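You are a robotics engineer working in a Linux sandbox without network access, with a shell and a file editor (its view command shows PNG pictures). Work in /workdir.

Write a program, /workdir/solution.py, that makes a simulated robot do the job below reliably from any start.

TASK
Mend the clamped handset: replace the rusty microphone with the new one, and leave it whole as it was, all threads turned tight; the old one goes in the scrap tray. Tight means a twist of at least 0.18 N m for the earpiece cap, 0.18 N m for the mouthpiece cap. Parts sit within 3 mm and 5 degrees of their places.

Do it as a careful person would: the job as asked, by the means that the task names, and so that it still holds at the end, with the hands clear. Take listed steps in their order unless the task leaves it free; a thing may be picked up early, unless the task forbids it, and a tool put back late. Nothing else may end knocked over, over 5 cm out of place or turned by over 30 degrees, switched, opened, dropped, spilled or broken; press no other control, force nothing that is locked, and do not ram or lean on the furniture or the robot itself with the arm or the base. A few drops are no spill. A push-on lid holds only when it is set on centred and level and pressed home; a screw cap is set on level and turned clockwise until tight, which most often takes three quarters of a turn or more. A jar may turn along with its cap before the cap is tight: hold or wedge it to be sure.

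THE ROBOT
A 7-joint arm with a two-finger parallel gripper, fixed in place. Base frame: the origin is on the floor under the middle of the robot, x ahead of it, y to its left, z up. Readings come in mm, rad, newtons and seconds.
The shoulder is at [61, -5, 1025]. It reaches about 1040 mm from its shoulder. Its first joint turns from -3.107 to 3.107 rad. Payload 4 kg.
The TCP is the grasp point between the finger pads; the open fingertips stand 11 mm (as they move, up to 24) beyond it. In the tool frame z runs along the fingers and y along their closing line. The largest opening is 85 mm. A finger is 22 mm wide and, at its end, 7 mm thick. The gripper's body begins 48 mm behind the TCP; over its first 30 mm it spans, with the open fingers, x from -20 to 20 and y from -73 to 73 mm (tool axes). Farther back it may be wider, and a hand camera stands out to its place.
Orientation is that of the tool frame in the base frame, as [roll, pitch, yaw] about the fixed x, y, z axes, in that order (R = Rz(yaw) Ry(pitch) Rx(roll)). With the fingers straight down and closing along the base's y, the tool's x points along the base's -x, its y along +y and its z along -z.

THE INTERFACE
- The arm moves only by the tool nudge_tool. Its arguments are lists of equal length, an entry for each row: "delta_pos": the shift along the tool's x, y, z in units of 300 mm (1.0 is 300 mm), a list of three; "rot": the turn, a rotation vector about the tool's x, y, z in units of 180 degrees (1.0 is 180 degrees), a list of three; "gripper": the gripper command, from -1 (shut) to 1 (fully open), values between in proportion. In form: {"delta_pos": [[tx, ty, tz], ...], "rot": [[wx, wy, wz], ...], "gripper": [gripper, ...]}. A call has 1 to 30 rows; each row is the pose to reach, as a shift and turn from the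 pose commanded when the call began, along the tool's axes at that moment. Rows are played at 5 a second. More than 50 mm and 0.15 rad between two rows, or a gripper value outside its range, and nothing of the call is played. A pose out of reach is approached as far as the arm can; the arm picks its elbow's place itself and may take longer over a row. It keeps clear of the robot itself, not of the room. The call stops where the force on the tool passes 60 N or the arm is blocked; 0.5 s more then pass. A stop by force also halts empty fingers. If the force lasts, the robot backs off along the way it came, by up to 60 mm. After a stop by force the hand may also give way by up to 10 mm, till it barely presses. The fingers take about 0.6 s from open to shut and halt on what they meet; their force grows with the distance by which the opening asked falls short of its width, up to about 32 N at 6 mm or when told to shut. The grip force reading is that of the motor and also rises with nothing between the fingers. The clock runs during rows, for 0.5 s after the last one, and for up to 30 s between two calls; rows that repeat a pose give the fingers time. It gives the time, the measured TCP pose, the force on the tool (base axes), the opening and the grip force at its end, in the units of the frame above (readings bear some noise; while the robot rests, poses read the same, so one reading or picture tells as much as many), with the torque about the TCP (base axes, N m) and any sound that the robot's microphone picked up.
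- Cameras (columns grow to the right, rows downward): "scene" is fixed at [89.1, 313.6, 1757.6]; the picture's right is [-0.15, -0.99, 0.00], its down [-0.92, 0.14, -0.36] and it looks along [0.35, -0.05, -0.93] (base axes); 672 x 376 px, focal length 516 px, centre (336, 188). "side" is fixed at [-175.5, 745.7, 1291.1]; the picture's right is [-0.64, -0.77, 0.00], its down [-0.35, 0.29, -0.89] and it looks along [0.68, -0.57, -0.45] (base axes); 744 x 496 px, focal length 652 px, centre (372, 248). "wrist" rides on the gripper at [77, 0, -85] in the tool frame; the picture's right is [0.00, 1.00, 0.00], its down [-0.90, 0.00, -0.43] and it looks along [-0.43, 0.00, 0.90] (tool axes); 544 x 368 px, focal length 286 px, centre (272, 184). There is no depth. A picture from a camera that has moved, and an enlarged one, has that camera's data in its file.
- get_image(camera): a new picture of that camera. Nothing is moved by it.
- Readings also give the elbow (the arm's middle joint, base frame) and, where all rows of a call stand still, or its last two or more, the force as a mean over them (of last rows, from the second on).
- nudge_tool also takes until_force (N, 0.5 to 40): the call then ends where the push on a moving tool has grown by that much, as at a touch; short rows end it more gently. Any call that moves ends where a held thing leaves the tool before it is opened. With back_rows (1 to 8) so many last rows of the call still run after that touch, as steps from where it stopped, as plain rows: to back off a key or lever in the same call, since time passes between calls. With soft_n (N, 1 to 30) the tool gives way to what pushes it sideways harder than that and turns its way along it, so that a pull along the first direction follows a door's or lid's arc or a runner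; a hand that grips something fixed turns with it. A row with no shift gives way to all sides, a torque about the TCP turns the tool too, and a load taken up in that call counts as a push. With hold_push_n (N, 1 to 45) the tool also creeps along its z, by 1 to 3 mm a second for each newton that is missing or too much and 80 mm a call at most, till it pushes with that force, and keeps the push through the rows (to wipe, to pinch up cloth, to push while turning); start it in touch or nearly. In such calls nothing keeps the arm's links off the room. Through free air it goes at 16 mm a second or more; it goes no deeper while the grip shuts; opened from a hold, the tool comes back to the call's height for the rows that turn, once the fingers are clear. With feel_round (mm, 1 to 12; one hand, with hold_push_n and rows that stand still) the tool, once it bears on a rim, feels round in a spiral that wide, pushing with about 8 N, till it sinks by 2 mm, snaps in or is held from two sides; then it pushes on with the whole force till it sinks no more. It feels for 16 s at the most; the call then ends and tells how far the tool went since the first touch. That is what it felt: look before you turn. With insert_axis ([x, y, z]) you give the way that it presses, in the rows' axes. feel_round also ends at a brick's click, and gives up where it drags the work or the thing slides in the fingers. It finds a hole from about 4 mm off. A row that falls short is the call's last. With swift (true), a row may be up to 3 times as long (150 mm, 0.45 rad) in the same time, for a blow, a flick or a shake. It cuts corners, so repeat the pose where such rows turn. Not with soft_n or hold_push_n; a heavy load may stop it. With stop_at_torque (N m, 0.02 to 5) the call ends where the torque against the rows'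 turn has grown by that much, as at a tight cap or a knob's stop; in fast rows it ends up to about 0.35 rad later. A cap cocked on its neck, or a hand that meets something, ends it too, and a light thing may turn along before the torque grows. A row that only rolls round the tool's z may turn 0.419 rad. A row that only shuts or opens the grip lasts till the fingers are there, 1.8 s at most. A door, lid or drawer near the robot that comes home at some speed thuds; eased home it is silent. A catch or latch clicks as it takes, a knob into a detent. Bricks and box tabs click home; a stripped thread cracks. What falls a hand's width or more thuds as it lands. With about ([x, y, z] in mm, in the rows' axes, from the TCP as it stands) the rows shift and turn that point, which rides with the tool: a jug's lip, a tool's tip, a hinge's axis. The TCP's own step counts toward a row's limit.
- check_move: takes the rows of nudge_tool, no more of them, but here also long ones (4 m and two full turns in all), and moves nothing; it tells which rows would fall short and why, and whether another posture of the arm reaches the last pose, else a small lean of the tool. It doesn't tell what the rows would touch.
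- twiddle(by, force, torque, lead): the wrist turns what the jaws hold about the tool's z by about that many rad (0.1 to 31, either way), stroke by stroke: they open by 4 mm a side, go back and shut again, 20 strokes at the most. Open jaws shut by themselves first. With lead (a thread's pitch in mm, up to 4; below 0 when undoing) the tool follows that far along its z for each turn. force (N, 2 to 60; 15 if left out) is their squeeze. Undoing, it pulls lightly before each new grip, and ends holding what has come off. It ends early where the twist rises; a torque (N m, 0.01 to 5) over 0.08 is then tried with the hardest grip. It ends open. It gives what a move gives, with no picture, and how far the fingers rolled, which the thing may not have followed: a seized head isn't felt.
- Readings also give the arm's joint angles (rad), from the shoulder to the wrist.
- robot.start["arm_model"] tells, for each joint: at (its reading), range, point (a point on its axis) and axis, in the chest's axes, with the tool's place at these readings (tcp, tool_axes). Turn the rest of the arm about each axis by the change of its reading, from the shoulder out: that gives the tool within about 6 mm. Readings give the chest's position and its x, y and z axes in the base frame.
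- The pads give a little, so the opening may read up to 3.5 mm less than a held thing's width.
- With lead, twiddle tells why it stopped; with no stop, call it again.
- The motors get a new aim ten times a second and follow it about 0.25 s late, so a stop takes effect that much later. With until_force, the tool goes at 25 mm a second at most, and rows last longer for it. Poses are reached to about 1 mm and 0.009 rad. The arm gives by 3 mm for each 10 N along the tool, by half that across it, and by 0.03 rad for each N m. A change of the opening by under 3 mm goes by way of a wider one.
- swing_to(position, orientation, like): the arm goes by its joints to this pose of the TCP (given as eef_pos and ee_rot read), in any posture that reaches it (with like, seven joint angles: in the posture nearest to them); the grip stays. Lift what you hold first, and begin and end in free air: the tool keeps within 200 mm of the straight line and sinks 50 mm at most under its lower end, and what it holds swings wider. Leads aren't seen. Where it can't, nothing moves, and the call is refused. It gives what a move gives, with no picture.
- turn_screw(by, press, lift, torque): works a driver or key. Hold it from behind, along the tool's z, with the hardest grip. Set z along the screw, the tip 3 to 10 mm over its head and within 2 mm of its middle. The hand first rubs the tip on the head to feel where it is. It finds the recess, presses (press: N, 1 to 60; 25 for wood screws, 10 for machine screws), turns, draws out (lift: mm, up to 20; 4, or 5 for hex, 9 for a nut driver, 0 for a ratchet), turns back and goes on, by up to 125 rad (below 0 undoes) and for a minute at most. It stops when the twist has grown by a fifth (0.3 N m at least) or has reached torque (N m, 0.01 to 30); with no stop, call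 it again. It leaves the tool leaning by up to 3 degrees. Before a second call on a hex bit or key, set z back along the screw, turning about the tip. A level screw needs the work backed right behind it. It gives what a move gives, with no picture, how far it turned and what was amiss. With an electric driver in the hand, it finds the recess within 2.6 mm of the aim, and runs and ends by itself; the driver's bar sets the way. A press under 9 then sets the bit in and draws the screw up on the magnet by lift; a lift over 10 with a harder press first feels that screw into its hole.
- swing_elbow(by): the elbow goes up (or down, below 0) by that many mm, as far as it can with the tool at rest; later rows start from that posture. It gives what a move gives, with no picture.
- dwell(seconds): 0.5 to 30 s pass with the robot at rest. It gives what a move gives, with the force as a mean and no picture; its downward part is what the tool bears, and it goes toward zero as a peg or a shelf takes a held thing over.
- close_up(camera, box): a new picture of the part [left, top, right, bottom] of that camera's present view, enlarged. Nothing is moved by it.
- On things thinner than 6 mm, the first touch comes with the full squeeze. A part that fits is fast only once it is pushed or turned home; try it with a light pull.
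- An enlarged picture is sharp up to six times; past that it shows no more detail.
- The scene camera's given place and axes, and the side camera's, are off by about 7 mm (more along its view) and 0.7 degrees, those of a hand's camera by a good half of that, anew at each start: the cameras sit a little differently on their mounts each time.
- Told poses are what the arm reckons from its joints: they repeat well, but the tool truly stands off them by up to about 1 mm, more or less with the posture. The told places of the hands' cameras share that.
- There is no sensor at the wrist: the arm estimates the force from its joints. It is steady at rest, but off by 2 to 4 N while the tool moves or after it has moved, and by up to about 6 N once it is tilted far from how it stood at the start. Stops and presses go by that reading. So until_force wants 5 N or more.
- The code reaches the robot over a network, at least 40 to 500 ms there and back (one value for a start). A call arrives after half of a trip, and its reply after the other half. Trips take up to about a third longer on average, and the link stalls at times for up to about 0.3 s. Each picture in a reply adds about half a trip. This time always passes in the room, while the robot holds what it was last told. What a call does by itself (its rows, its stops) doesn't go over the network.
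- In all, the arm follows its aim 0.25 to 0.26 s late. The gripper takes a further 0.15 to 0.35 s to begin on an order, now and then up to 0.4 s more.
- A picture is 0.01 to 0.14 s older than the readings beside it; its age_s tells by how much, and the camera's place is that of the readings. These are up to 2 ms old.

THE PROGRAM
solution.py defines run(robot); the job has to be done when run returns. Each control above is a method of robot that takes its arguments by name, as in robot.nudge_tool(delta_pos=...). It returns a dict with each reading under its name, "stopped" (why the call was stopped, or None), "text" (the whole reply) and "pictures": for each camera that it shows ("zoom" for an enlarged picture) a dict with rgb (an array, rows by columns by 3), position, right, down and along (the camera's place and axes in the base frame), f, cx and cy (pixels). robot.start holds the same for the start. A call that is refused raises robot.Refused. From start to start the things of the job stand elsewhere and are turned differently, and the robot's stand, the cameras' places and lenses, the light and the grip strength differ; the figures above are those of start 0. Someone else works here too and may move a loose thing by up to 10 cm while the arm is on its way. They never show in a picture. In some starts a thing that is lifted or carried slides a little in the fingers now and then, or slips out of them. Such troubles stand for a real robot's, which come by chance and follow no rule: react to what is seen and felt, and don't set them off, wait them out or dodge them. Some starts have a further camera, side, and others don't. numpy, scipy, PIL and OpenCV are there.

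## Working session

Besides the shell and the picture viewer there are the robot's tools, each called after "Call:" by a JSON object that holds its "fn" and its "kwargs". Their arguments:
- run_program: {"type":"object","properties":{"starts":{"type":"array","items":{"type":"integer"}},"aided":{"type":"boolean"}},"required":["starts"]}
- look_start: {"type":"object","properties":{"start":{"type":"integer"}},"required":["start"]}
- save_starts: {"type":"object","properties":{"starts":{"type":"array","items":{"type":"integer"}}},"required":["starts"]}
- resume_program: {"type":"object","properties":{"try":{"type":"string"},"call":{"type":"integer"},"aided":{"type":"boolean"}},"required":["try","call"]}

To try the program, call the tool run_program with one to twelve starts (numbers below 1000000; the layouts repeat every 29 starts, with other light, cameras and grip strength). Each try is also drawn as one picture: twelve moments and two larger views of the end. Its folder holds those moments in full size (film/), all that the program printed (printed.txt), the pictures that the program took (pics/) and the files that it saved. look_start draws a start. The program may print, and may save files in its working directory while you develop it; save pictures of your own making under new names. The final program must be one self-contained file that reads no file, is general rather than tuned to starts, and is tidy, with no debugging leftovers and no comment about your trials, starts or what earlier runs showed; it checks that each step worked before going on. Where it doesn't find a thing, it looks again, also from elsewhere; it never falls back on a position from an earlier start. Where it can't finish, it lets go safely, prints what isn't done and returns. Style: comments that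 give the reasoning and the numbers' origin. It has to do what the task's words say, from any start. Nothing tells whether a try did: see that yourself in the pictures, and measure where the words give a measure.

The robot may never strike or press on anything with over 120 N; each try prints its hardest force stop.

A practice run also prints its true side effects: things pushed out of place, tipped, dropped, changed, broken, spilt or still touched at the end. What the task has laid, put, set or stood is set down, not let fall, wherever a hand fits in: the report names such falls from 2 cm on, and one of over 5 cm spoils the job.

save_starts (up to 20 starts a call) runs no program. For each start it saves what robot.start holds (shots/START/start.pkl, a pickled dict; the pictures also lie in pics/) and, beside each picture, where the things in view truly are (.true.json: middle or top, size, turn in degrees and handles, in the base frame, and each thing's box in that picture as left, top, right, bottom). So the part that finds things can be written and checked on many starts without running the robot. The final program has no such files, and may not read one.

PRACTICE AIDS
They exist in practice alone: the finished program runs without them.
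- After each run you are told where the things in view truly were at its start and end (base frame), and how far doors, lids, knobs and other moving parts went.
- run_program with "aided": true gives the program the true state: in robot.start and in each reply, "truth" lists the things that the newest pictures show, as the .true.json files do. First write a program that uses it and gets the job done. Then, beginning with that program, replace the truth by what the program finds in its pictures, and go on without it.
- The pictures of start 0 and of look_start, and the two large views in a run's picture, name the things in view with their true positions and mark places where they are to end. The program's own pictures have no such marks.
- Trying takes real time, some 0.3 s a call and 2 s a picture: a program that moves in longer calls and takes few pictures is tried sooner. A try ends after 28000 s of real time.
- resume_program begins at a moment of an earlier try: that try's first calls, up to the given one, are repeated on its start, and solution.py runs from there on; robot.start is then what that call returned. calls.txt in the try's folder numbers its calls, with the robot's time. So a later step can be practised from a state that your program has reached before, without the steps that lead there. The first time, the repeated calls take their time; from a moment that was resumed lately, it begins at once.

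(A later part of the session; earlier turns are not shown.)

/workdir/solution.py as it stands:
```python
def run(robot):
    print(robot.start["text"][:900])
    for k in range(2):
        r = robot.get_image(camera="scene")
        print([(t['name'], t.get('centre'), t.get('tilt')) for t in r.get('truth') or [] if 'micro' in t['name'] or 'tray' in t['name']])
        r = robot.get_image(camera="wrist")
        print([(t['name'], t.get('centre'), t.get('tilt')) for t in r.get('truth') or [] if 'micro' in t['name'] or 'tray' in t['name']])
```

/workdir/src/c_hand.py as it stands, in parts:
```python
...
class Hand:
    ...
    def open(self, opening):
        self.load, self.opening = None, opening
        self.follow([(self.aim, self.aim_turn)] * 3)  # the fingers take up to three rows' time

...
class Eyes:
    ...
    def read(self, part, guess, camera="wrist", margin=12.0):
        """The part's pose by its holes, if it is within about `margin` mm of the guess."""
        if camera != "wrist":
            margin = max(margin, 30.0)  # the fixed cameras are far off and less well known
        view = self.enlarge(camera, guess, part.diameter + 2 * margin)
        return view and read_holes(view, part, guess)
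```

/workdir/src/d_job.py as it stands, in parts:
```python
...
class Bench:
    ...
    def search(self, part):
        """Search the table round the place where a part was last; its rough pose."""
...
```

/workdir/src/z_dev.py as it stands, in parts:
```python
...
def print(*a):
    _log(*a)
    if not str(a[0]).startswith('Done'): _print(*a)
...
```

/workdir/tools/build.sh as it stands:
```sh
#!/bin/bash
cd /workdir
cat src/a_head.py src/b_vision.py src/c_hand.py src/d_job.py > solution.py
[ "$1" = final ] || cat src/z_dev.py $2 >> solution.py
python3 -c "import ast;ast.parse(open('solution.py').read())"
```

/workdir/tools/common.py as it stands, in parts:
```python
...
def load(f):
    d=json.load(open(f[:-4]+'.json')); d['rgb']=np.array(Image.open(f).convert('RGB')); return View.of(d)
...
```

Call:
{"fn": "resume_program", "kwargs": {"try": "026_start110", "call": 78, "aided": true}}

```text
start 110: the program ran to its end; ended at 179 s after 4 calls; force stops 0; side effects: hs mic is still touched; picture: runs/028_start110/film.png
truly, at the start (base frame, mm): new microphone middle [341.0, 449.0, 749.0], turned 115.0 degrees; earpiece cap middle [477.0, 414.0, 802.0], turned -45.0 degrees; mouthpiece cap middle [583.0, 308.0, 803.0], turned -45.0 degrees; scrap tray top [521.0, 167.0, 744.0], turned -59.0 degrees; scrap tray middle [521.0, 167.0, 755.0], turned 121.0 degrees
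truly, at the end (base frame, mm): new microphone middle [341.0, 449.0, 749.0], turned 115.0 degrees; earpiece cap middle [477.0, 414.0, 802.0], turned -45.0 degrees; mouthpiece cap middle [433.0, 277.0, 754.0], turned 10.0 degrees; scrap tray top [521.0, 167.0, 744.0], turned -59.0 degrees; blue plug middle [260.0, 631.0, 744.0], turned -45.0 degrees; blue lead middle [158.0, 568.0, 742.0]; pocket router middle [342.0, 703.0, 768.0], turned -45.0 degrees; blue plug middle [220.0, 670.0, 744.0], turned -45.0 degrees; green plug middle [172.0, 719.0, 744.0], turned -45.0 degrees; travel speaker middle [267.0, 769.0, 775.0], turned -45.0 degrees; scrap tray middle [521.0, 167.0, 755.0], turned 121.0 degrees; green lead middle [70.0, 656.0, 742.0]; handset leaflet middle [704.0, 568.0, 873.0], turned -39.0 degrees
truly, parts that move: television power button slides from 0 (shut) to 2 (open) mm: -0 at the start, -0 to -0 on the way, -0 at the end
time: 177.9
eef_pos: [342.3, 448.1, 770.1]
ee_rot: [3.14, -0.003, 2.491]
force: [0.7, -0.9, 0.0]
mean force: [0.68, -0.71, -0.39]
torque: [-0.04, 0.21, -0.05]
gripper_width: 35.5
grasp_force: 32.6
joint angles: [0.714, 0.908, -0.508, 1.531, 0.534, 0.841, 1.072]
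elbow: [312.9, 210.9, 1286.0]
joints allow a turn about the tool's z of: [5.236, -2.443]
chest position: [-0.1, -0.1, 1024.7]
chest axes: [[1.0, 0.0, 0.0], [0.0, 1.0, 0.0], [0.0, 0.0, 1.0]]
[('new microphone', [341.0, 449.0, 749.0], 0), ('scrap tray', None, None), ('scrap tray', [521.0, 167.0, 755.0], 0)]
[('new microphone', [341.0, 449.0, 749.0], 0), ('scrap tray', None, None), ('scrap tray', [521.0, 167.0, 755.0], 0)]
[('new microphone', [341.0, 449.0, 749.0], 0), ('scrap tray', None, None), ('scrap tray', [521.0, 167.0, 755.0], 0)]
[('new microphone', [341.0, 449.0, 749.0], 0), ('scrap tray', None, None), ('scrap tray', [521.0, 167.0, 755.0], 0)]
```

Call:
{"fn": "resume_program", "kwargs": {"try": "026_start110", "call": 79, "aided": true}}

```text
start 110: the program ran to its end; ended at 182 s after 4 calls; force stops 0; side effects: hs mic is still touched; picture: runs/029_start110/film.png
truly, at the start (base frame, mm): new microphone middle [341.0, 449.0, 749.0], turned 115.0 degrees; earpiece cap middle [477.0, 414.0, 802.0], turned -45.0 degrees; mouthpiece cap middle [583.0, 308.0, 803.0], turned -45.0 degrees; scrap tray top [521.0, 167.0, 744.0], turned -59.0 degrees; scrap tray middle [521.0, 167.0, 755.0], turned 121.0 degrees
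truly, at the end (base frame, mm): new microphone middle [582.0, 307.0, 846.0], turned 90.0 degrees; earpiece cap middle [477.0, 414.0, 802.0], turned -45.0 degrees; mouthpiece cap middle [433.0, 277.0, 754.0], turned 10.0 degrees; rusty microphone middle [521.0, 168.0, 753.0], turned -46.0 degrees; scrap tray top [521.0, 167.0, 744.0], turned -59.0 degrees; scrap tray middle [521.0, 167.0, 755.0], turned 121.0 degrees; handset leaflet middle [704.0, 568.0, 873.0], turned -39.0 degrees
time: 180.9
eef_pos: [583.9, 306.4, 866.8]
ee_rot: [3.14, -0.002, 2.053]
force: [-0.4, 0.0, -1.0]
torque: [-0.16, 0.1, -0.08]
gripper_width: 35.5
grasp_force: 32.9
joint angles: [0.316, 0.908, -0.469, 1.11, 0.389, 1.206, 1.288]
elbow: [375.0, 97.1, 1285.9]
joints allow a turn about the tool's z of: [5.061, -2.094]
chest position: [-0.1, -0.1, 1024.7]
chest axes: [[1.0, -0.0001, 0.0], [0.0001, 1.0, 0.0], [0.0, 0.0, 1.0]]
[('new microphone', [582.0, 307.0, 845.0], 0), ('rusty microphone', [521.0, 168.0, 753.0], 0), ('scrap tray', None, None), ('scrap tray', [521.0, 167.0, 755.0], 0)]
[('new microphone', [582.0, 307.0, 845.0], 0), ('rusty microphone', [521.0, 168.0, 753.0], 0), ('scrap tray', None, None), ('scrap tray', [521.0, 167.0, 755.0], 0)]
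[('new microphone', [582.0, 307.0, 846.0], 0), ('rusty microphone', [521.0, 168.0, 753.0], 0), ('scrap tray', None, None), ('scrap tray', [521.0, 167.0, 755.0], 0)]
[('new microphone', [582.0, 307.0, 846.0], 0), ('rusty microphone', [521.0, 168.0, 753.0], 0), ('scrap tray', None, None), ('scrap tray', [521.0, 167.0, 755.0], 0)]
```

View /workdir/runs/026_start102/film.png

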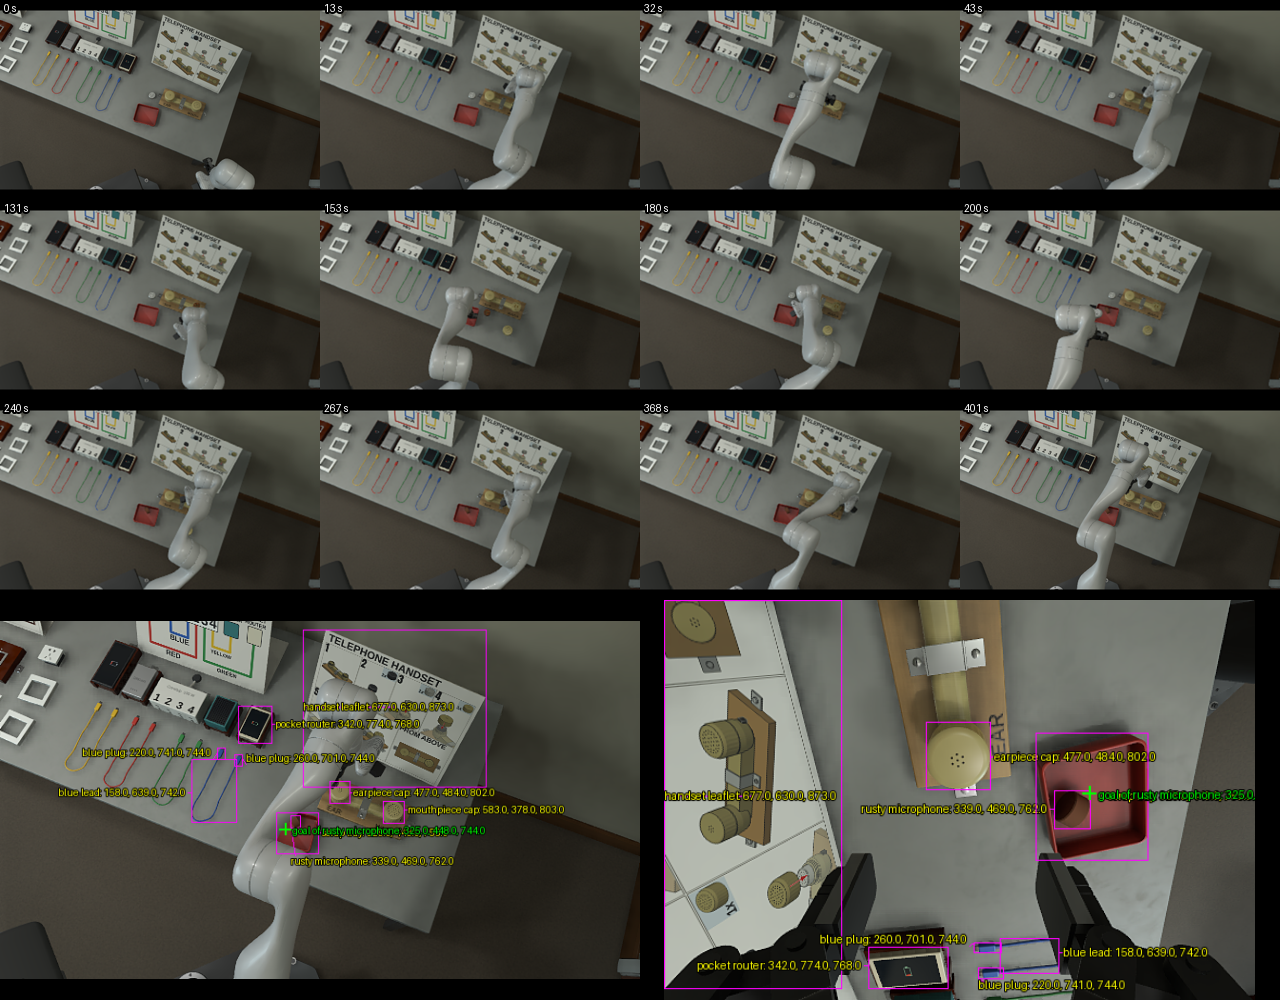

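```bash
cd /workdir && cp /tmp/final_v1.py solution.py; sed -n 50,105p runs/026_start102/calls.txt | tr '\n' ';'; echo; ls runs/026_start102/pics | grep png | tr '\n' ' '
```

```text
50 136.3 s nudge_tool;51 136.6 s get_image;52 137.0 s get_image;53 143.1 s nudge_tool;54 144.9 s nudge_tool;55 146.1 s nudge_tool;56 148.4 s nudge_tool;57 150.2 s nudge_tool;58 152.9 s nudge_tool;59 157.1 s nudge_tool;60 157.4 s get_image;61 161.4 s nudge_tool;62 161.7 s get_image;63 163.8 s nudge_tool;64 164.1 s get_image;65 166.6 s nudge_tool;66 166.9 s get_image;67 170.7 s nudge_tool;68 171.0 s get_image;69 171.4 s get_image;70 172.0 s get_image;71 175.8 s nudge_tool;72 177.6 s nudge_tool;73 178.8 s nudge_tool;74 179.9 s nudge_tool;75 181.1 s nudge_tool;76 182.3 s nudge_tool;77 184.2 s nudge_tool;78 189.7 s nudge_tool;79 193.7 s nudge_tool;80 194.0 s get_image;81 197.9 s nudge_tool;82 198.2 s get_image;83 200.4 s nudge_tool;84 200.7 s get_image;85 203.2 s nudge_tool;86 203.5 s get_image;87 206.9 s nudge_tool;88 207.1 s get_image;89 210.0 s nudge_tool;90 210.3 s get_image;91 214.5 s nudge_tool;92 214.8 s get_image;93 215.3 s get_image;94 217.3 s nudge_tool;95 217.6 s close_up;96 218.1 s get_image;97 221.4 s nudge_tool;98 221.8 s close_up;99 223.7 s nudge_tool;100 224.9 s nudge_tool;101 226.9 s nudge_tool;102 229.9 s nudge_tool;103 230.2 s close_up;104 231.7 s nudge_tool;105 232.0 s close_up;
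000_scene.png 000_side.png 000_wrist.png 001_wrist.png 002_zoom.png 004_zoom.png 007_zoom.png 009_zoom.png 011_zoom.png 014_zoom.png 018_zoom.png 020_zoom.png 023_wrist.png 024_wrist.png 025_zoom.png 027_wrist.png 028_wrist.png 029_wrist.png 031_zoom.png 032_zoom.png 035_zoom.png 037_zoom.png 047_wrist.png 048_zoom.png 051_zoom.png 054_zoom.png 059_zoom.png 061_wrist.png 062_wrist.png 072_wrist.png 075_wrist.png 077_wrist.png 079_wrist.png 082_wrist.png 083_wrist.png 084_wrist.png 096_wrist.png 098_wrist.png 101_wrist.png 103_wrist.png 105_wrist.png 107_wrist.png 110_wrist.png 111_wrist.png 113_zoom.png 114_wrist.png 116_zoom.png 122_zoom.png 124_zoom.png 127_zoom.png 132_zoom.png 134_zoom.png 135_wrist.png 137_zoom.png 146_zoom.png 148_zoom.png 152_zoom.png 156_zoom.png 158_zoom.png 160_zoom.png 171_zoom.png 173_zoom.png 181_zoom.png 183_zoom.png 185_zoom.png 194_zoom.png 
```

```bash
cd /workdir && cat > tools/drops.py <<'EOF'
import glob, re, numpy as np
rows=[]
for f in sorted(glob.glob('runs/*/log.txt')):
    L=open(f).read().splitlines()
    last={}
    for i,l in enumerate(L):
        m=re.match(r'\s+TRUE (.*?) \[(.*?)\] (\S+) (\S+)',l)
        if m: last[m[1]]=np.array([float(x) for x in m[2].split(',')])
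        if m and m[1]=='mouthpiece cap' and 'mouth' not in last: last['mouth']=last[m[1]]
        d=re.match(r'DROP (.*?) ([\d.]+) \[(.*?)\]',l)
        s=re.match(r'The (.*?) slipped',l)
        if d:
            name=d[1]; p=np.array([float(x) for x in d[3].split()]); kind='drop'
        elif s and not any(x.startswith('DROP') for x in L[max(0,i-8):i]):
            name=s[1]; kind='slip'
            q=[x for x in L[:i] if ' p[' in x][-1]; p=np.array([float(x) for x in re.search(r' p\[(.*?)\]',q)[1].split(',')])
        else: continue
        end=None
        for l2 in L[i:]:
            m=re.match(r'\s+TRUE (.*?) \[(.*?)\] (\S+) (\S+)',l2)
            if m and m[1]==name: end=np.array([float(x) for x in m[2].split(',')]); tilt=m[4]
            if l2.startswith('  > pick_up'): break
        if 'mouth' not in last or 'earpiece cap' not in last: continue
        a,b=last['mouth'],last['earpiece cap']; ax=(b-a)[:2]/150; t=np.clip((p-a)[:2]@ax,0,150)
        dh=np.linalg.norm((p-a)[:2]-t*ax); dt=np.linalg.norm((p-last.get('scrap tray',p*9))[:2])
        rows.append((kind,dh,f.split('/')[1],name[:5],round(t),round(dt),round(p[2]),None if end is None else (round(np.linalg.norm((end-p)[:2])),end[2],tilt)))
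for r in sorted(rows): print(r[0],round(r[1]),*r[2:])
EOF
python3 tools/drops.py
```

```text
drop 0 016_start11 new m 0 188 867 (777, np.float64(18.0), '90')
drop 2 023_start4 new m 4 231 869 None
drop 8 014_start10 mouth 33 181 868 (140, np.float64(766.0), '90')
drop 9 023_start20 mouth 0 172 865 (888, np.float64(14.0), '180')
drop 14 023_start12 rusty 13 225 867 (1191, np.float64(18.0), '90')
drop 15 025_start9 new m 6 290 868 None
drop 16 016_start10 mouth 0 216 868 (1678, np.float64(26.0), '90')
drop 16 023_start23 rusty 0 138 868 None
drop 16 024_start23 rusty 0 138 867 None
drop 17 014_start12 rusty 17 221 867 None
drop 21 024_start18 new m 0 177 866 (1234, np.float64(18.0), '90')
drop 22 025_start9 rusty 34 262 867 None
drop 23 014_start12 mouth 0 250 866 None
drop 27 023_start18 mouth 73 125 868 None
drop 30 023_start18 new m 0 183 866 None
drop 37 025_start27 new m 27 258 867 None
drop 40 014_start12 new m 15 209 867 None
drop 41 023_start18 mouth 0 153 867 None
drop 41 024_start18 mouth 0 151 868 (57, np.float64(754.0), '180')
drop 55 014_start13 new m 34 256 868 None
drop 56 023_start16 mouth 0 249 867 (536, np.float64(14.0), '0')
drop 57 023_start12 mouth 0 262 867 None
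drop 67 023_start4 mouth 0 198 868 None
drop 80 025_start27 mouth 0 274 868 None
drop 82 014_start13 rusty 150 124 867 None
drop 88 025_start27 rusty 145 130 867 None
drop 90 014_start11 mouth 0 154 867 None
drop 91 016_start11 mouth 0 153 867 None
drop 101 023_start4 mouth 0 244 868 None
drop 107 016_start11 rusty 52 74 867 None
drop 109 023_start18 rusty 76 45 866 (64, np.float64(758.0), '90')
drop 112 024_start18 rusty 73 34 868 None
drop 113 014_start13 mouth 0 305 868 None
drop 117 025_start9 mouth 0 306 867 None
drop 119 023_start4 rusty 107 79 869 None
drop 128 025_start23 mouth 83 141 867 (205, np.float64(14.0), '0')
drop 128 024_start23 mouth 84 141 867 None
drop 128 023_start23 mouth 83 140 867 None
drop 192 025_start27 mouth 0 378 868 None
slip 2 025_start9 new m 94 220 866 None
slip 188 025_start9 new m 0 281 869 None
```

```bash
cd /workdir && tools/build.sh dev
```

```text
(no output)
```

Call:
{"fn": "run_program", "kwargs": {"starts": [111,112,113,114,115,116,117,118,119,120,121,122], "aided": true}}

```text
start 111: the program ran to its end; ended at 340 s after 184 calls; force stops 0; side effects: none; picture: runs/030_start111/film.png
truly, at the start (base frame, mm): new microphone middle [627.0, 232.0, 749.0], turned 134.0 degrees; earpiece cap middle [407.0, 414.0, 802.0], turned -45.0 degrees; mouthpiece cap middle [513.0, 308.0, 803.0], turned -45.0 degrees; scrap tray top [326.0, 267.0, 744.0], turned 84.0 degrees; scrap tray middle [326.0, 267.0, 755.0], turned -96.0 degrees; handset leaflet middle [587.0, 527.0, 873.0], turned -38.0 degrees
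truly, at the end (base frame, mm): new microphone middle [513.0, 308.0, 802.0], turned 147.0 degrees; earpiece cap middle [407.0, 414.0, 802.0], turned -49.0 degrees; mouthpiece cap middle [513.0, 308.0, 803.0], turned 11.0 degrees; rusty microphone middle [325.0, 268.0, 753.0], turned -45.0 degrees; scrap tray top [326.0, 267.0, 744.0], turned 84.0 degrees; handset leaflet middle [587.0, 527.0, 873.0], turned -38.0 degrees; scrap tray middle [326.0, 267.0, 755.0], turned -96.0 degrees; pocket router middle [272.0, 703.0, 768.0], turned -45.0 degrees; blue plug middle [189.0, 631.0, 744.0], turned -45.0 degrees; blue lead middle [87.0, 568.0, 742.0]; blue plug middle [150.0, 670.0, 744.0], turned -45.0 degrees
t=339.6 calls=184 overlook=3 find_tray=1 search:new=1 parking_spot=2 locate:mouthpiece=7 pick_up:mouthpiece=2 lower=4 locate:rusty=2 find_rust=2 pick_up:rusty=1 locate:new=2 pick_up:new=1 tighten:mouthpiece=1 tighten:earpiece=1 locate:earpiece=2

start 112: the program ran to its end; ended at 342 s after 158 calls; force stops 0; side effects: none; picture: runs/030_start112/film.png
truly, at the start (base frame, mm): new microphone middle [567.0, 513.0, 749.0], turned -28.0 degrees; earpiece cap middle [442.0, 520.0, 802.0], turned -45.0 degrees; mouthpiece cap middle [548.0, 414.0, 803.0], turned -45.0 degrees; scrap tray top [410.0, 326.0, 744.0], turned -84.0 degrees; scrap tray middle [410.0, 326.0, 755.0], turned 96.0 degrees; blue lead middle [122.0, 674.0, 742.0]; blue plug middle [225.0, 737.0, 744.0], turned -45.0 degrees
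truly, at the end (base frame, mm): new microphone middle [548.0, 414.0, 802.0], turned -41.0 degrees; earpiece cap middle [442.0, 520.0, 802.0], turned -54.0 degrees; mouthpiece cap middle [548.0, 414.0, 803.0], turned -14.0 degrees; rusty microphone middle [410.0, 327.0, 753.0], turned -45.0 degrees; scrap tray top [410.0, 326.0, 744.0], turned -84.0 degrees; handset leaflet middle [659.0, 646.0, 873.0], turned -41.0 degrees; scrap tray middle [410.0, 326.0, 755.0], turned 96.0 degrees; pocket router middle [307.0, 809.0, 768.0], turned -45.0 degrees; blue plug middle [225.0, 737.0, 744.0], turned -45.0 degrees; television power button middle [690.0, 831.0, 1060.0], slid to -0.0 (shut 0.0, open 2.0); blue lead middle [122.0, 674.0, 742.0]; blue plug middle [185.0, 776.0, 744.0], turned -45.0 degrees
truly, parts that move: television power button slides from 0 (shut) to 2 (open) mm: -0 at the start, -0 to -0 on the way, -0 at the end
t=341.7 calls=158 overlook=2 find_tray=1 search:new=1 parking_spot=2 locate:mouthpiece=7 pick_up:mouthpiece=2 lower=4 locate:rusty=2 find_rust=2 pick_up:rusty=1 locate:new=2 pick_up:new=1 tighten:mouthpiece=1 tighten:earpiece=1 locate:earpiece=2

start 113: the program ran to its end; ended at 10 s after 10 calls; force stops 0; side effects: none; picture: runs/030_start113/film.png
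truly, at the start (base frame, mm): new microphone middle [612.0, 102.0, 749.0], turned 27.0 degrees; earpiece cap middle [477.0, 343.0, 802.0], turned -45.0 degrees; mouthpiece cap middle [583.0, 237.0, 803.0], turned -45.0 degrees; scrap tray top [414.0, 196.0, 744.0], turned 168.0 degrees; scrap tray middle [414.0, 196.0, 755.0], turned -12.0 degrees
truly, at the end (base frame, mm): new microphone middle [612.0, 102.0, 749.0], turned 27.0 degrees; earpiece cap middle [477.0, 343.0, 802.0], turned -45.0 degrees; mouthpiece cap middle [583.0, 237.0, 803.0], turned -45.0 degrees; scrap tray top [414.0, 196.0, 744.0], turned 168.0 degrees; scrap tray middle [414.0, 196.0, 755.0], turned -12.0 degrees; handset leaflet middle [733.0, 504.0, 873.0], turned -34.0 degrees; television power button middle [725.0, 654.0, 1060.0], slid to -0.0 (shut 0.0, open 2.0)
truly, parts that move: television power button slides from 0 (shut) to 2 (open) mm: -0 at the start, -0 to -0 on the way, -0 at the end
Stopped: the arm was stopped on its way: out of reach. Not done: find the parts; take off the mouthpiece cap; put the rusty microphone in the scrap tray; seat the new microphone; screw the mouthpiece cap on tight; make sure that the earpiece cap is tight
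t=9.9 calls=10

start 114: the program ran to its end; ended at 395 s after 153 calls; force stops 0; side effects: none; picture: runs/030_start114/film.png
truly, at the start (base frame, mm): new microphone middle [387.0, 280.0, 749.0], turned -78.0 degrees; earpiece cap middle [477.0, 414.0, 802.0], turned -45.0 degrees; mouthpiece cap middle [583.0, 308.0, 803.0], turned -45.0 degrees; scrap tray top [304.0, 410.0, 744.0], turned 129.0 degrees; blue lead middle [158.0, 568.0, 742.0]; green lead middle [70.0, 656.0, 742.0]; scrap tray middle [304.0, 410.0, 755.0], turned -51.0 degrees; blue plug middle [260.0, 631.0, 744.0], turned -45.0 degrees; blue plug middle [220.0, 670.0, 744.0], turned -45.0 degrees; green plug middle [172.0, 719.0, 744.0], turned -45.0 degrees; green plug middle [132.0, 759.0, 744.0], turned -45.0 degrees; travel speaker middle [267.0, 769.0, 775.0], turned -45.0 degrees; pocket router middle [342.0, 703.0, 768.0], turned -45.0 degrees
truly, at the end (base frame, mm): new microphone middle [583.0, 308.0, 802.0], turned -86.0 degrees; earpiece cap middle [477.0, 414.0, 802.0], turned -46.0 degrees; mouthpiece cap middle [583.0, 308.0, 803.0], turned 12.0 degrees; rusty microphone middle [306.0, 409.0, 753.0], turned -45.0 degrees; scrap tray top [304.0, 410.0, 744.0], turned 129.0 degrees; scrap tray middle [304.0, 410.0, 755.0], turned -51.0 degrees; handset leaflet middle [759.0, 579.0, 873.0], turned -42.0 degrees; pocket router middle [342.0, 703.0, 768.0], turned -45.0 degrees; blue plug middle [260.0, 631.0, 744.0], turned -45.0 degrees; television power button middle [725.0, 725.0, 1060.0], slid to -0.0 (shut 0.0, open 2.0); blue lead middle [158.0, 568.0, 742.0]; blue plug middle [220.0, 670.0, 744.0], turned -45.0 degrees
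truly, parts that move: television power button slides from 0 (shut) to 2 (open) mm: -0 at the start, -0 to -0 on the way, -0 at the end
t=394.4 calls=153 overlook=2 find_tray=1 search:new=1 parking_spot=2 locate:mouthpiece=7 pick_up:mouthpiece=2 lower=4 locate:rusty=2 find_rust=2 pick_up:rusty=1 locate:new=2 pick_up:new=1 tighten:mouthpiece=1 tighten:earpiece=1 locate:earpiece=2

start 115: the program ran to its end; ended at 321 s after 148 calls; force stops 0; side effects: none; picture: runs/030_start115/film.png
truly, at the start (base frame, mm): new microphone middle [494.0, 249.0, 749.0], turned -35.0 degrees; earpiece cap middle [477.0, 414.0, 802.0], turned -45.0 degrees; mouthpiece cap middle [583.0, 308.0, 803.0], turned -45.0 degrees; scrap tray top [348.0, 466.0, 744.0], turned 166.0 degrees
truly, at the end (base frame, mm): new microphone middle [583.0, 308.0, 802.0], turned -34.0 degrees; earpiece cap middle [477.0, 414.0, 802.0], turned -48.0 degrees; mouthpiece cap middle [583.0, 308.0, 803.0], turned -10.0 degrees; rusty microphone middle [346.0, 465.0, 753.0], turned -45.0 degrees; scrap tray top [348.0, 466.0, 744.0], turned 166.0 degrees; scrap tray middle [348.0, 466.0, 755.0], turned -14.0 degrees; handset leaflet middle [658.0, 563.0, 873.0], turned -49.0 degrees; pocket router middle [342.0, 703.0, 768.0], turned -45.0 degrees; blue plug middle [260.0, 631.0, 744.0], turned -45.0 degrees; television power button middle [725.0, 725.0, 1060.0], slid to -0.0 (shut 0.0, open 2.0); blue lead middle [158.0, 568.0, 742.0]; blue plug middle [220.0, 670.0, 744.0], turned -45.0 degrees
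truly, parts that move: television power button slides from 0 (shut) to 2 (open) mm: -0 at the start, -0 to -0 on the way, -0 at the end
t=320.8 calls=148 overlook=2 find_tray=1 search:new=1 parking_spot=2 locate:mouthpiece=7 pick_up:mouthpiece=2 lower=4 locate:rusty=2 find_rust=2 pick_up:rusty=1 locate:new=2 pick_up:new=1 tighten:mouthpiece=1 tighten:earpiece=1 locate:earpiece=2

start 116: the program ran to its end; ended at 331 s after 147 calls; force stops 0; side effects: none; picture: runs/030_start116/film.png
truly, at the start (base frame, mm): new microphone middle [462.0, 10.0, 749.0], turned 10.0 degrees; earpiece cap middle [407.0, 343.0, 802.0], turned -45.0 degrees; mouthpiece cap middle [513.0, 237.0, 803.0], turned -45.0 degrees; scrap tray top [315.0, 212.0, 744.0], turned 118.0 degrees; scrap tray middle [315.0, 212.0, 755.0], turned -62.0 degrees; blue lead middle [87.0, 497.0, 742.0]; blue plug middle [189.0, 560.0, 744.0], turned -45.0 degrees; pocket router middle [272.0, 632.0, 768.0], turned -45.0 degrees; blue plug middle [150.0, 599.0, 744.0], turned -45.0 degrees
truly, at the end (base frame, mm): new microphone middle [513.0, 237.0, 802.0], turned 34.0 degrees; earpiece cap middle [407.0, 343.0, 802.0], turned -47.0 degrees; mouthpiece cap middle [513.0, 237.0, 803.0], turned -6.0 degrees; rusty microphone middle [315.0, 213.0, 753.0], turned -47.0 degrees; scrap tray top [315.0, 212.0, 744.0], turned 118.0 degrees; scrap tray middle [315.0, 212.0, 755.0], turned -62.0 degrees; handset leaflet middle [645.0, 569.0, 873.0], turned -46.0 degrees; pocket router middle [272.0, 632.0, 768.0], turned -45.0 degrees; blue plug middle [189.0, 560.0, 744.0], turned -45.0 degrees; television power button middle [655.0, 654.0, 1060.0], slid to -0.0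 (shut 0.0, open 2.0); blue lead middle [87.0, 497.0, 742.0]; blue plug middle [150.0, 599.0, 744.0], turned -45.0 degrees
truly, parts that move: television power button slides from 0 (shut) to 2 (open) mm: -0 at the start, -0 to -0 on the way, -0 at the end
t=331.3 calls=147 overlook=2 find_tray=1 search:new=1 parking_spot=2 locate:mouthpiece=7 pick_up:mouthpiece=2 lower=4 locate:rusty=2 find_rust=2 pick_up:rusty=1 locate:new=2 pick_up:new=1 tighten:mouthpiece=1 tighten:earpiece=1 locate:earpiece=2

start 117: the program ran to its end; ended at 394 s after 164 calls; force stops 0; side effects: none; picture: runs/030_start117/film.png
truly, at the start (base frame, mm): new microphone middle [325.0, 356.0, 749.0], turned 161.0 degrees; earpiece cap middle [407.0, 484.0, 802.0], turned -45.0 degrees; mouthpiece cap middle [513.0, 378.0, 803.0], turned -45.0 degrees; scrap tray top [231.0, 472.0, 744.0], turned 128.0 degrees
truly, at the end (base frame, mm): new microphone middle [513.0, 378.0, 802.0], turned 154.0 degrees; earpiece cap middle [407.0, 484.0, 802.0], turned -50.0 degrees; mouthpiece cap middle [513.0, 378.0, 803.0], turned 20.0 degrees; rusty microphone middle [231.0, 473.0, 753.0], turned -45.0 degrees; scrap tray top [231.0, 472.0, 744.0], turned 128.0 degrees; scrap tray middle [231.0, 472.0, 755.0], turned -52.0 degrees; handset leaflet middle [677.0, 623.0, 873.0], turned -32.0 degrees; pocket router middle [272.0, 774.0, 768.0], turned -45.0 degrees; blue plug middle [189.0, 701.0, 744.0], turned -45.0 degrees; television power button middle [655.0, 796.0, 1060.0], slid to -0.0 (shut 0.0, open 2.0); blue lead middle [87.0, 639.0, 742.0]; blue plug middle [150.0, 741.0, 744.0], turned -45.0 degrees
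truly, parts that move: television power button slides from 0 (shut) to 2 (open) mm: -0 at the start, -0 to -0 on the way, -0 at the end
t=393.6 calls=164 overlook=3 find_tray=1 search:new=2 parking_spot=2 locate:mouthpiece=7 pick_up:mouthpiece=2 lower=4 locate:rusty=2 find_rust=2 pick_up:rusty=1 locate:new=3 pick_up:new=2 tighten:mouthpiece=1 tighten:earpiece=1 locate:earpiece=2

start 118: the program ran to its end; ended at 328 s after 181 calls; force stops 0; side effects: none; picture: runs/030_start118/film.png
truly, at the start (base frame, mm): new microphone middle [506.0, 419.0, 749.0], turned -170.0 degrees; earpiece cap middle [407.0, 414.0, 802.0], turned -45.0 degrees; mouthpiece cap middle [513.0, 308.0, 803.0], turned -45.0 degrees; scrap tray top [417.0, 196.0, 744.0], turned 111.0 degrees; blue lead middle [87.0, 568.0, 742.0]; blue plug middle [189.0, 631.0, 744.0], turned -45.0 degrees; scrap tray middle [417.0, 196.0, 755.0], turned -69.0 degrees; pocket router middle [272.0, 703.0, 768.0], turned -45.0 degrees; blue plug middle [150.0, 670.0, 744.0], turned -45.0 degrees; handset leaflet middle [595.0, 539.0, 873.0], turned -42.0 degrees
truly, at the end (base frame, mm): new microphone middle [513.0, 307.0, 802.0], turned -176.0 degrees; earpiece cap middle [407.0, 414.0, 802.0], turned -50.0 degrees; mouthpiece cap middle [513.0, 308.0, 803.0], turned -27.0 degrees; rusty microphone middle [416.0, 197.0, 753.0], turned -44.0 degrees; scrap tray top [417.0, 196.0, 744.0], turned 111.0 degrees; handset leaflet middle [595.0, 539.0, 873.0], turned -42.0 degrees; scrap tray middle [417.0, 196.0, 755.0], turned -69.0 degrees; pocket router middle [272.0, 703.0, 768.0], turned -45.0 degrees; blue plug middle [189.0, 631.0, 744.0], turned -45.0 degrees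; blue lead middle [87.0, 568.0, 742.0]; blue plug middle [150.0, 670.0, 744.0], turned -45.0 degrees
t=327.8 calls=181 overlook=3 find_tray=1 search:new=1 parking_spot=2 locate:mouthpiece=7 pick_up:mouthpiece=2 lower=4 locate:rusty=2 find_rust=2 pick_up:rusty=1 locate:new=2 pick_up:new=1 tighten:mouthpiece=1 tighten:earpiece=1 locate:earpiece=2

start 119: the program ran to its end; ended at 316 s after 148 calls; force stops 0; side effects: none; picture: runs/030_start119/film.png
truly, at the start (base frame, mm): new microphone middle [549.0, 242.0, 749.0], turned 70.0 degrees; earpiece cap middle [407.0, 484.0, 802.0], turned -45.0 degrees; mouthpiece cap middle [513.0, 378.0, 803.0], turned -45.0 degrees; scrap tray top [350.0, 335.0, 744.0], turned 33.0 degrees; scrap tray middle [350.0, 335.0, 755.0], turned -147.0 degrees
truly, at the end (base frame, mm): new microphone middle [513.0, 378.0, 802.0], turned 83.0 degrees; earpiece cap middle [407.0, 484.0, 802.0], turned -54.0 degrees; mouthpiece cap middle [513.0, 378.0, 803.0], turned 6.0 degrees; rusty microphone middle [351.0, 334.0, 753.0], turned -48.0 degrees; scrap tray top [350.0, 335.0, 744.0], turned 33.0 degrees; handset leaflet middle [555.0, 648.0, 873.0], turned -33.0 degrees; scrap tray middle [350.0, 335.0, 755.0], turned -147.0 degrees; pocket router middle [272.0, 774.0, 768.0], turned -45.0 degrees; blue plug middle [189.0, 701.0, 744.0], turned -45.0 degrees; television power button middle [655.0, 796.0, 1060.0], slid to -0.0 (shut 0.0, open 2.0); blue lead middle [87.0, 639.0, 742.0]; blue plug middle [150.0, 741.0, 744.0], turned -45.0 degrees
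truly, parts that move: television power button slides from 0 (shut) to 2 (open) mm: -0 at the start, -0 to -0 on the way, -0 at the end
t=315.5 calls=148 overlook=2 find_tray=1 search:new=1 parking_spot=2 locate:mouthpiece=7 pick_up:mouthpiece=2 lower=4 locate:rusty=2 find_rust=2 pick_up:rusty=1 locate:new=2 pick_up:new=1 tighten:mouthpiece=1 tighten:earpiece=1 locate:earpiece=2

start 120: the program ran to its end; ended at 368 s after 202 calls; force stops 0; side effects: none; picture: runs/030_start120/film.png
truly, at the start (base frame, mm): new microphone middle [515.0, 336.0, 749.0], turned 129.0 degrees; earpiece cap middle [407.0, 343.0, 802.0], turned -45.0 degrees; mouthpiece cap middle [513.0, 237.0, 803.0], turned -45.0 degrees; scrap tray top [281.0, 262.0, 744.0], turned 162.0 degrees; blue lead middle [87.0, 497.0, 742.0]; blue plug middle [189.0, 560.0, 744.0], turned -45.0 degrees; blue plug middle [150.0, 599.0, 744.0], turned -45.0 degrees; pocket router middle [272.0, 632.0, 768.0], turned -45.0 degrees; green lead middle [-1.0, 586.0, 742.0]; scrap tray middle [281.0, 262.0, 755.0], turned -18.0 degrees; green plug middle [101.0, 648.0, 744.0], turned -45.0 degrees; travel speaker middle [197.0, 699.0, 775.0], turned -45.0 degrees; green plug middle [61.0, 688.0, 744.0], turned -45.0 degrees
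truly, at the end (base frame, mm): new microphone middle [513.0, 236.0, 802.0], turned 120.0 degrees; earpiece cap middle [407.0, 343.0, 802.0], turned -48.0 degrees; mouthpiece cap middle [513.0, 237.0, 803.0], turned 11.0 degrees; rusty microphone middle [281.0, 262.0, 753.0], turned -45.0 degrees; scrap tray top [281.0, 262.0, 744.0], turned 162.0 degrees; handset leaflet middle [597.0, 464.0, 873.0], turned -48.0 degrees; scrap tray middle [281.0, 262.0, 755.0], turned -18.0 degrees; pocket router middle [272.0, 632.0, 768.0], turned -45.0 degrees; blue plug middle [189.0, 560.0, 744.0], turned -45.0 degrees; blue lead middle [87.0, 497.0, 742.0]; blue plug middle [150.0, 599.0, 744.0], turned -45.0 degrees
t=368.4 calls=202 overlook=3 find_tray=1 search:new=1 parking_spot=2 locate:mouthpiece=7 pick_up:mouthpiece=2 lower=6 locate:rusty=2 find_rust=2 pick_up:rusty=1 locate:new=2 pick_up:new=1 tighten:mouthpiece=1 tighten:earpiece=1 locate:earpiece=2

start 121: the program ran to its end; ended at 372 s after 158 calls; force stops 0; side effects: none; picture: runs/030_start121/film.png
truly, at the start (base frame, mm): new microphone middle [551.0, 212.0, 749.0], turned -1.0 degrees; earpiece cap middle [513.0, 520.0, 802.0], turned -45.0 degrees; mouthpiece cap middle [619.0, 414.0, 803.0], turned -45.0 degrees; scrap tray top [335.0, 478.0, 744.0], turned 115.0 degrees; scrap tray middle [335.0, 478.0, 755.0], turned -65.0 degrees
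truly, at the end (base frame, mm): new microphone middle [619.0, 414.0, 802.0], turned 12.0 degrees; earpiece cap middle [513.0, 520.0, 802.0], turned -48.0 degrees; mouthpiece cap middle [619.0, 414.0, 803.0], turned 17.0 degrees; rusty microphone middle [336.0, 480.0, 753.0], turned -45.0 degrees; scrap tray top [335.0, 478.0, 744.0], turned 115.0 degrees; handset leaflet middle [723.0, 656.0, 873.0], turned -29.0 degrees; scrap tray middle [335.0, 478.0, 755.0], turned -65.0 degrees; pocket router middle [378.0, 809.0, 768.0], turned -45.0 degrees; blue plug middle [295.0, 737.0, 744.0], turned -45.0 degrees; television power button middle [761.0, 831.0, 1060.0], slid to -0.0 (shut 0.0, open 2.0); blue lead middle [193.0, 674.0, 742.0]; blue plug middle [256.0, 776.0, 744.0], turned -45.0 degrees
truly, parts that move: television power button slides from 0 (shut) to 2 (open) mm: -0 at the start, -0 to -0 on the way, -0 at the end
t=372.1 calls=158 overlook=2 find_tray=1 search:new=1 parking_spot=2 locate:mouthpiece=7 pick_up:mouthpiece=2 lower=4 locate:rusty=2 find_rust=2 pick_up:rusty=1 locate:new=2 pick_up:new=1 tighten:mouthpiece=1 tighten:earpiece=1 locate:earpiece=2

start 122: the program ran to its end; ended at 352 s after 148 calls; force stops 0; side effects: none; picture: runs/030_start122/film.png
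truly, at the start (base frame, mm): new microphone middle [474.0, 198.0, 749.0], turned 23.0 degrees; earpiece cap middle [442.0, 449.0, 802.0], turned -45.0 degrees; mouthpiece cap middle [548.0, 343.0, 803.0], turned -45.0 degrees; scrap tray top [343.0, 380.0, 744.0], turned 133.0 degrees; blue lead middle [122.0, 603.0, 742.0]; scrap tray middle [343.0, 380.0, 755.0], turned -47.0 degrees; blue plug middle [225.0, 666.0, 744.0], turned -45.0 degrees; blue plug middle [185.0, 706.0, 744.0], turned -45.0 degrees; green lead middle [34.0, 692.0, 742.0]; green plug middle [136.0, 754.0, 744.0], turned -45.0 degrees; pocket router middle [307.0, 738.0, 768.0], turned -45.0 degrees; travel speaker middle [232.0, 805.0, 775.0], turned -45.0 degrees; green plug middle [97.0, 794.0, 744.0], turned -45.0 degrees
truly, at the end (base frame, mm): new microphone middle [548.0, 343.0, 802.0], turned 32.0 degrees; earpiece cap middle [442.0, 449.0, 802.0], turned -49.0 degrees; mouthpiece cap middle [548.0, 343.0, 803.0], turned -12.0 degrees; rusty microphone middle [342.0, 381.0, 753.0], turned -42.0 degrees; scrap tray top [343.0, 380.0, 744.0], turned 133.0 degrees; scrap tray middle [343.0, 380.0, 755.0], turned -47.0 degrees; handset leaflet middle [647.0, 572.0, 873.0], turned -54.0 degrees; pocket router middle [307.0, 738.0, 768.0], turned -45.0 degrees; blue plug middle [225.0, 666.0, 744.0], turned -45.0 degrees; television power button middle [690.0, 761.0, 1060.0], slid to -0.0 (shut 0.0, open 2.0); blue lead middle [122.0, 603.0, 742.0]; blue plug middle [185.0, 706.0, 744.0], turned -45.0 degrees
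truly, parts that move: television power button slides from 0 (shut) to 2 (open) mm: -0 at the start, -0 to -0 on the way, -0 at the end
t=352.0 calls=148 overlook=2 find_tray=1 search:new=1 parking_spot=2 locate:mouthpiece=7 pick_up:mouthpiece=2 lower=4 locate:rusty=2 find_rust=2 pick_up:rusty=1 locate:new=2 pick_up:new=1 tighten:mouthpiece=1 tighten:earpiece=1 locate:earpiece=2
```

```bash
cd /workdir; cut -c1-250 runs/030_start113/log.txt
```

```text
   #1 get_image {'camera': 'wrist'}
      TRUE new microphone [612.0, 102.0, 749.0] 27.0 0
      TRUE earpiece cap [477.0, 343.0, 802.0] -45.0 0
      TRUE mouthpiece cap [583.0, 237.0, 803.0] -45.0 0
      TRUE scrap tray [414.0, 196.0, 755.0] -12.0 0
   #2 close_up {'camera': 'wrist', 'box': [431, 152, 515, 237]}
      read mouthpiece cap [558.86 218.55 817.2 ] -> (array([583.86, 241.2 , 824.77]), array([-0.01, -0.48]), 14.7, 37)
   #3 nudge t3.4 p[584.4, 241.2, 974.1] y1.96 w85.0 g0.2 Fz-0.6 Tz-0.03 j7 1.03   
   #4 close_up {'camera': 'wrist', 'box': [188, 64, 355, 230]}
      read mouthpiece cap [583.86 241.2  824.77] -> (array([588.33, 239.99, 822.89]), array([-0.14, -0.37]), 14.6, 37)
   #5 nudge t4.9 p[588.8, 239.7, 933.3] y1.96 w85.0 g0.1 Fz0.9 Tz-0.06 j7 1.002   
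   #6 close_up {'camera': 'wrist', 'box': [219, 111, 323, 215]}
   #7 nudge t6.5 p[594.5, 225.0, 875.5] y1.96 w85.0 g0.0 Fz-0.1 Tz-0.04 j7 1.121   
   #8 close_up {'camera': 'wrist', 'box': [203, 132, 340, 268]}
   #9 nudge t8.3 p[586.4, 244.6, 875.7] y1.955 w85.0 g0.0 Fz0.0 Tz-0.03 j7 0.789   {'out of reach, approached as far as the arm can': 'row 4 (row 4: joint 1 at its end (1 is at the shoulder); short by 5.0 mm and 0.087 rad)'}
      TEXT out of reach, approached as far as the arm can: row 4 (row 4: joint 1 at its end (1 is at the shoulder); short by 5.0 mm and 0.087 rad)
Stopped: the arm was stopped on its way: out of reach. Not done: find the parts; take off the mouthpiece cap; put the rusty microphone in the scrap tray; seat the new microphone; screw the mouthpiece cap on tight; make sure that the earpiece cap is t
   #10 nudge t9.9 p[586.4, 244.7, 975.9] y1.955 w85.0 g0.1 Fz-0.3 Tz-0.13 j7 0.909   
t=9.9 calls=10 
```

View /workdir/runs/030_start113/film.png

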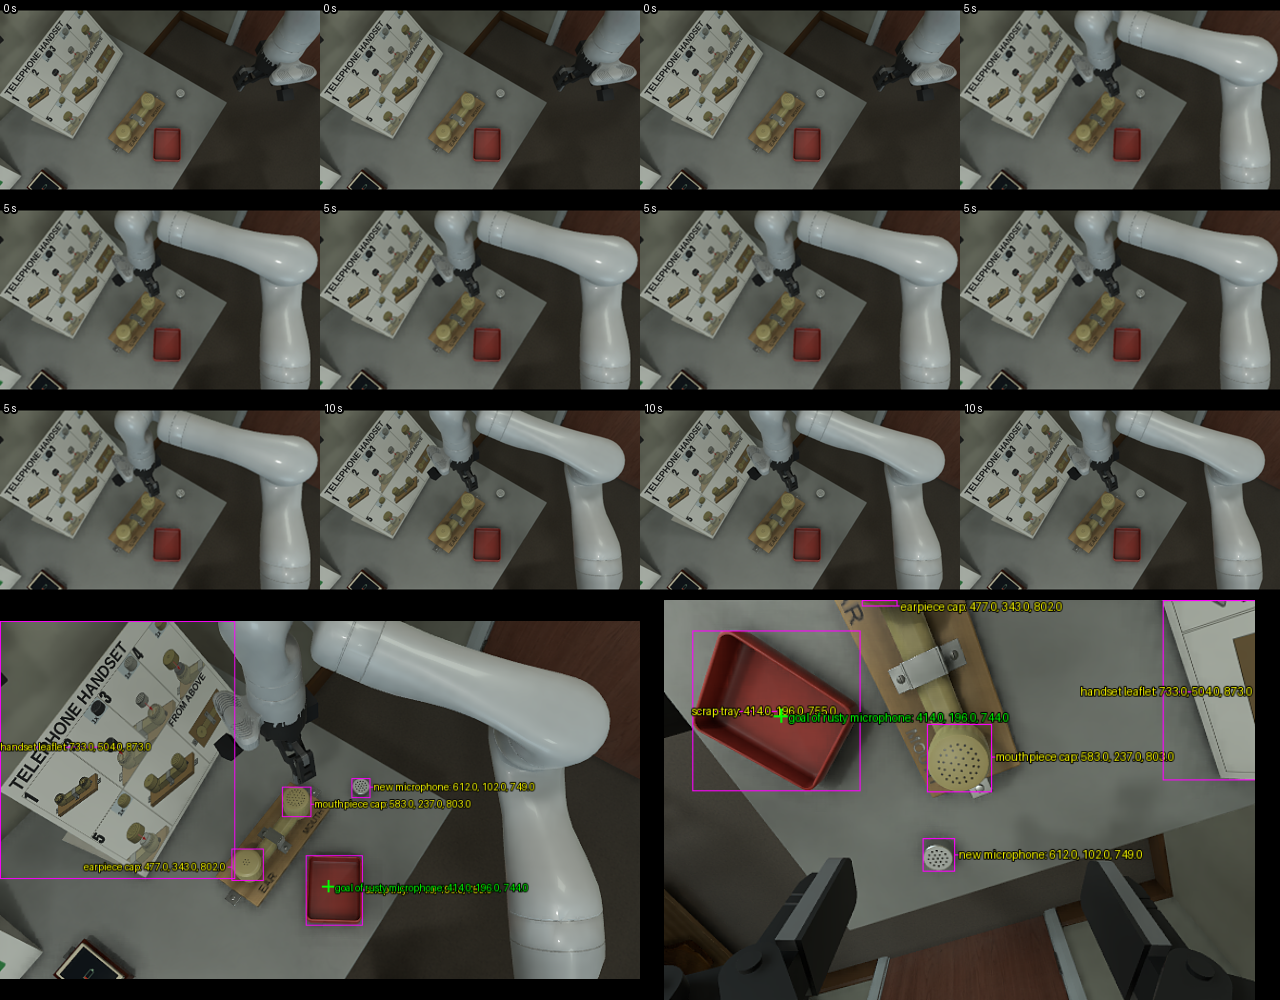

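Call:
{"fn": "save_starts", "kwargs": {"starts": [113]}}

```text
shots/113: start.pkl, pics/000_scene.true.json, pics/000_wrist.true.json, pics/000_side.true.json
```

```bash
cd /workdir && cat > tools/post.py <<'EOF'
import pickle, glob, numpy as np
np.set_printoptions(precision=2, suppress=True, linewidth=200)
for f in sorted(glob.glob('shots/*/start.pkl'), key=lambda f:int(f.split('/')[1])):
    s=pickle.load(open(f,'rb'))
    print(f.split('/')[1], np.array(s['joint angles']), np.round(s['eef_pos']), np.round(s['elbow']))
print(s['arm_model'])
EOF
python3 tools/post.py | awk 'NR<=8 || $1==113 || $1==26 || /range/' ; ls shots | wc -l; python3 tools/post.py | awk '{print $2,$3}' | tr -d '[' | awk '{print $1}' | sort -n | tr '\n' ' '
```

```text
0 [ 0.24  0.48  0.72  1.35 -0.32  1.42 -2.67] [ 535.  -93. 1037.] [ 255.   41. 1395.]
1 [ 1.07  0.22 -0.04  1.67  0.01  1.25  2.03] [ 234.  349. 1026.] [ 109.   78. 1435.]
2 [1.09 0.3  0.   1.5  0.   1.34 2.05] [ 256.  381. 1046.] [ 121.  107. 1427.]
3 [ 0.64  0.45 -0.05  1.25  0.02  1.44  2.45] [ 447.  310. 1052.] [ 210.  106. 1403.]
4 [-0.65  0.41 -1.32  1.45  0.4   1.58  2.49] [ 430.   88. 1109.] [ 184. -106. 1413.]
5 [ 1.45  0.35 -0.02  1.47  0.01  1.31  1.67] [ 107.  447. 1031.] [  83.  143. 1420.]
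6 [0.87 0.27 0.   1.52 0.   1.35 2.27] [ 329.  321. 1051.] [ 136.   82. 1430.]
7 [ 0.88  0.3  -0.01  1.63  0.    1.2   2.25] [ 324.  326. 1004.] [ 145.   94. 1426.]
26 [-0.09  0.31 -0.77  1.48  0.22  1.43  2.46] [ 422.  182. 1075.] [ 185.  -19. 1426.]
113 [ 2.09 -0.76  1.39  1.56  0.75  1.7   2.49] [ 458.  -49. 1070.] [ 212. -241. 1334.]
{'at': [2.09492, -0.75887, 1.39068, 1.56155, 0.75311, 1.6989, 2.49198], 'range': [[-3.05433, 3.05433], [-2.19911, 2.19911], [-3.05433, 3.05433], [0.03491, 2.53073], [-3.05433, 3.05433], [-2.04204, 2.04204], [-3.05433, 3.05433]], 'point': [[60.0, 0.0, -128.4], [64.7, 2.7, 0.0], [142.6, -119.5, 152.7], [211.8, -241.4, 309.6], [373.1, -113.1, 341.0], [456.7, -49.5, 354.8], [457.1, -49.3, 187.4]], 'axis': [[0.0, 0.0, 1.0], [-0.8658, -0.5004, 0.0], [-0.3443, 0.5957, -0.7256], [-0.5124, 0.5284, 0.677], [-0.7898, -0.5994, -0.13], [-0.6043, 0.7967, -0.0016], [-0.0027, -0.0001, 1.0]], 'slides': [False, False, False, False, False, False, False], 'tcp': [457.5, -49.3, 45.3], 'tool_axes': [[-1.0, 0.0007, -0.0027], [0.0007, 1.0, 0.0001], [0.0027, 0.0001, -1.0]]}
41
-0.65 -0.57 -0.43 -0.4 -0.34 -0.34 -0.21 -0.09 -0.01 0.02 0.03 0.16 0.24 0.3 0.32 0.39 0.49 0.53 0.64 0.67 0.85 0.86 0.87 0.88 0.93 0.94 1.02 1.04 1.04 1.07 1.09 1.18 1.19 1.2 1.27 1.29 1.34 1.4 1.45 2.09 2.09492, 2.23 
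```

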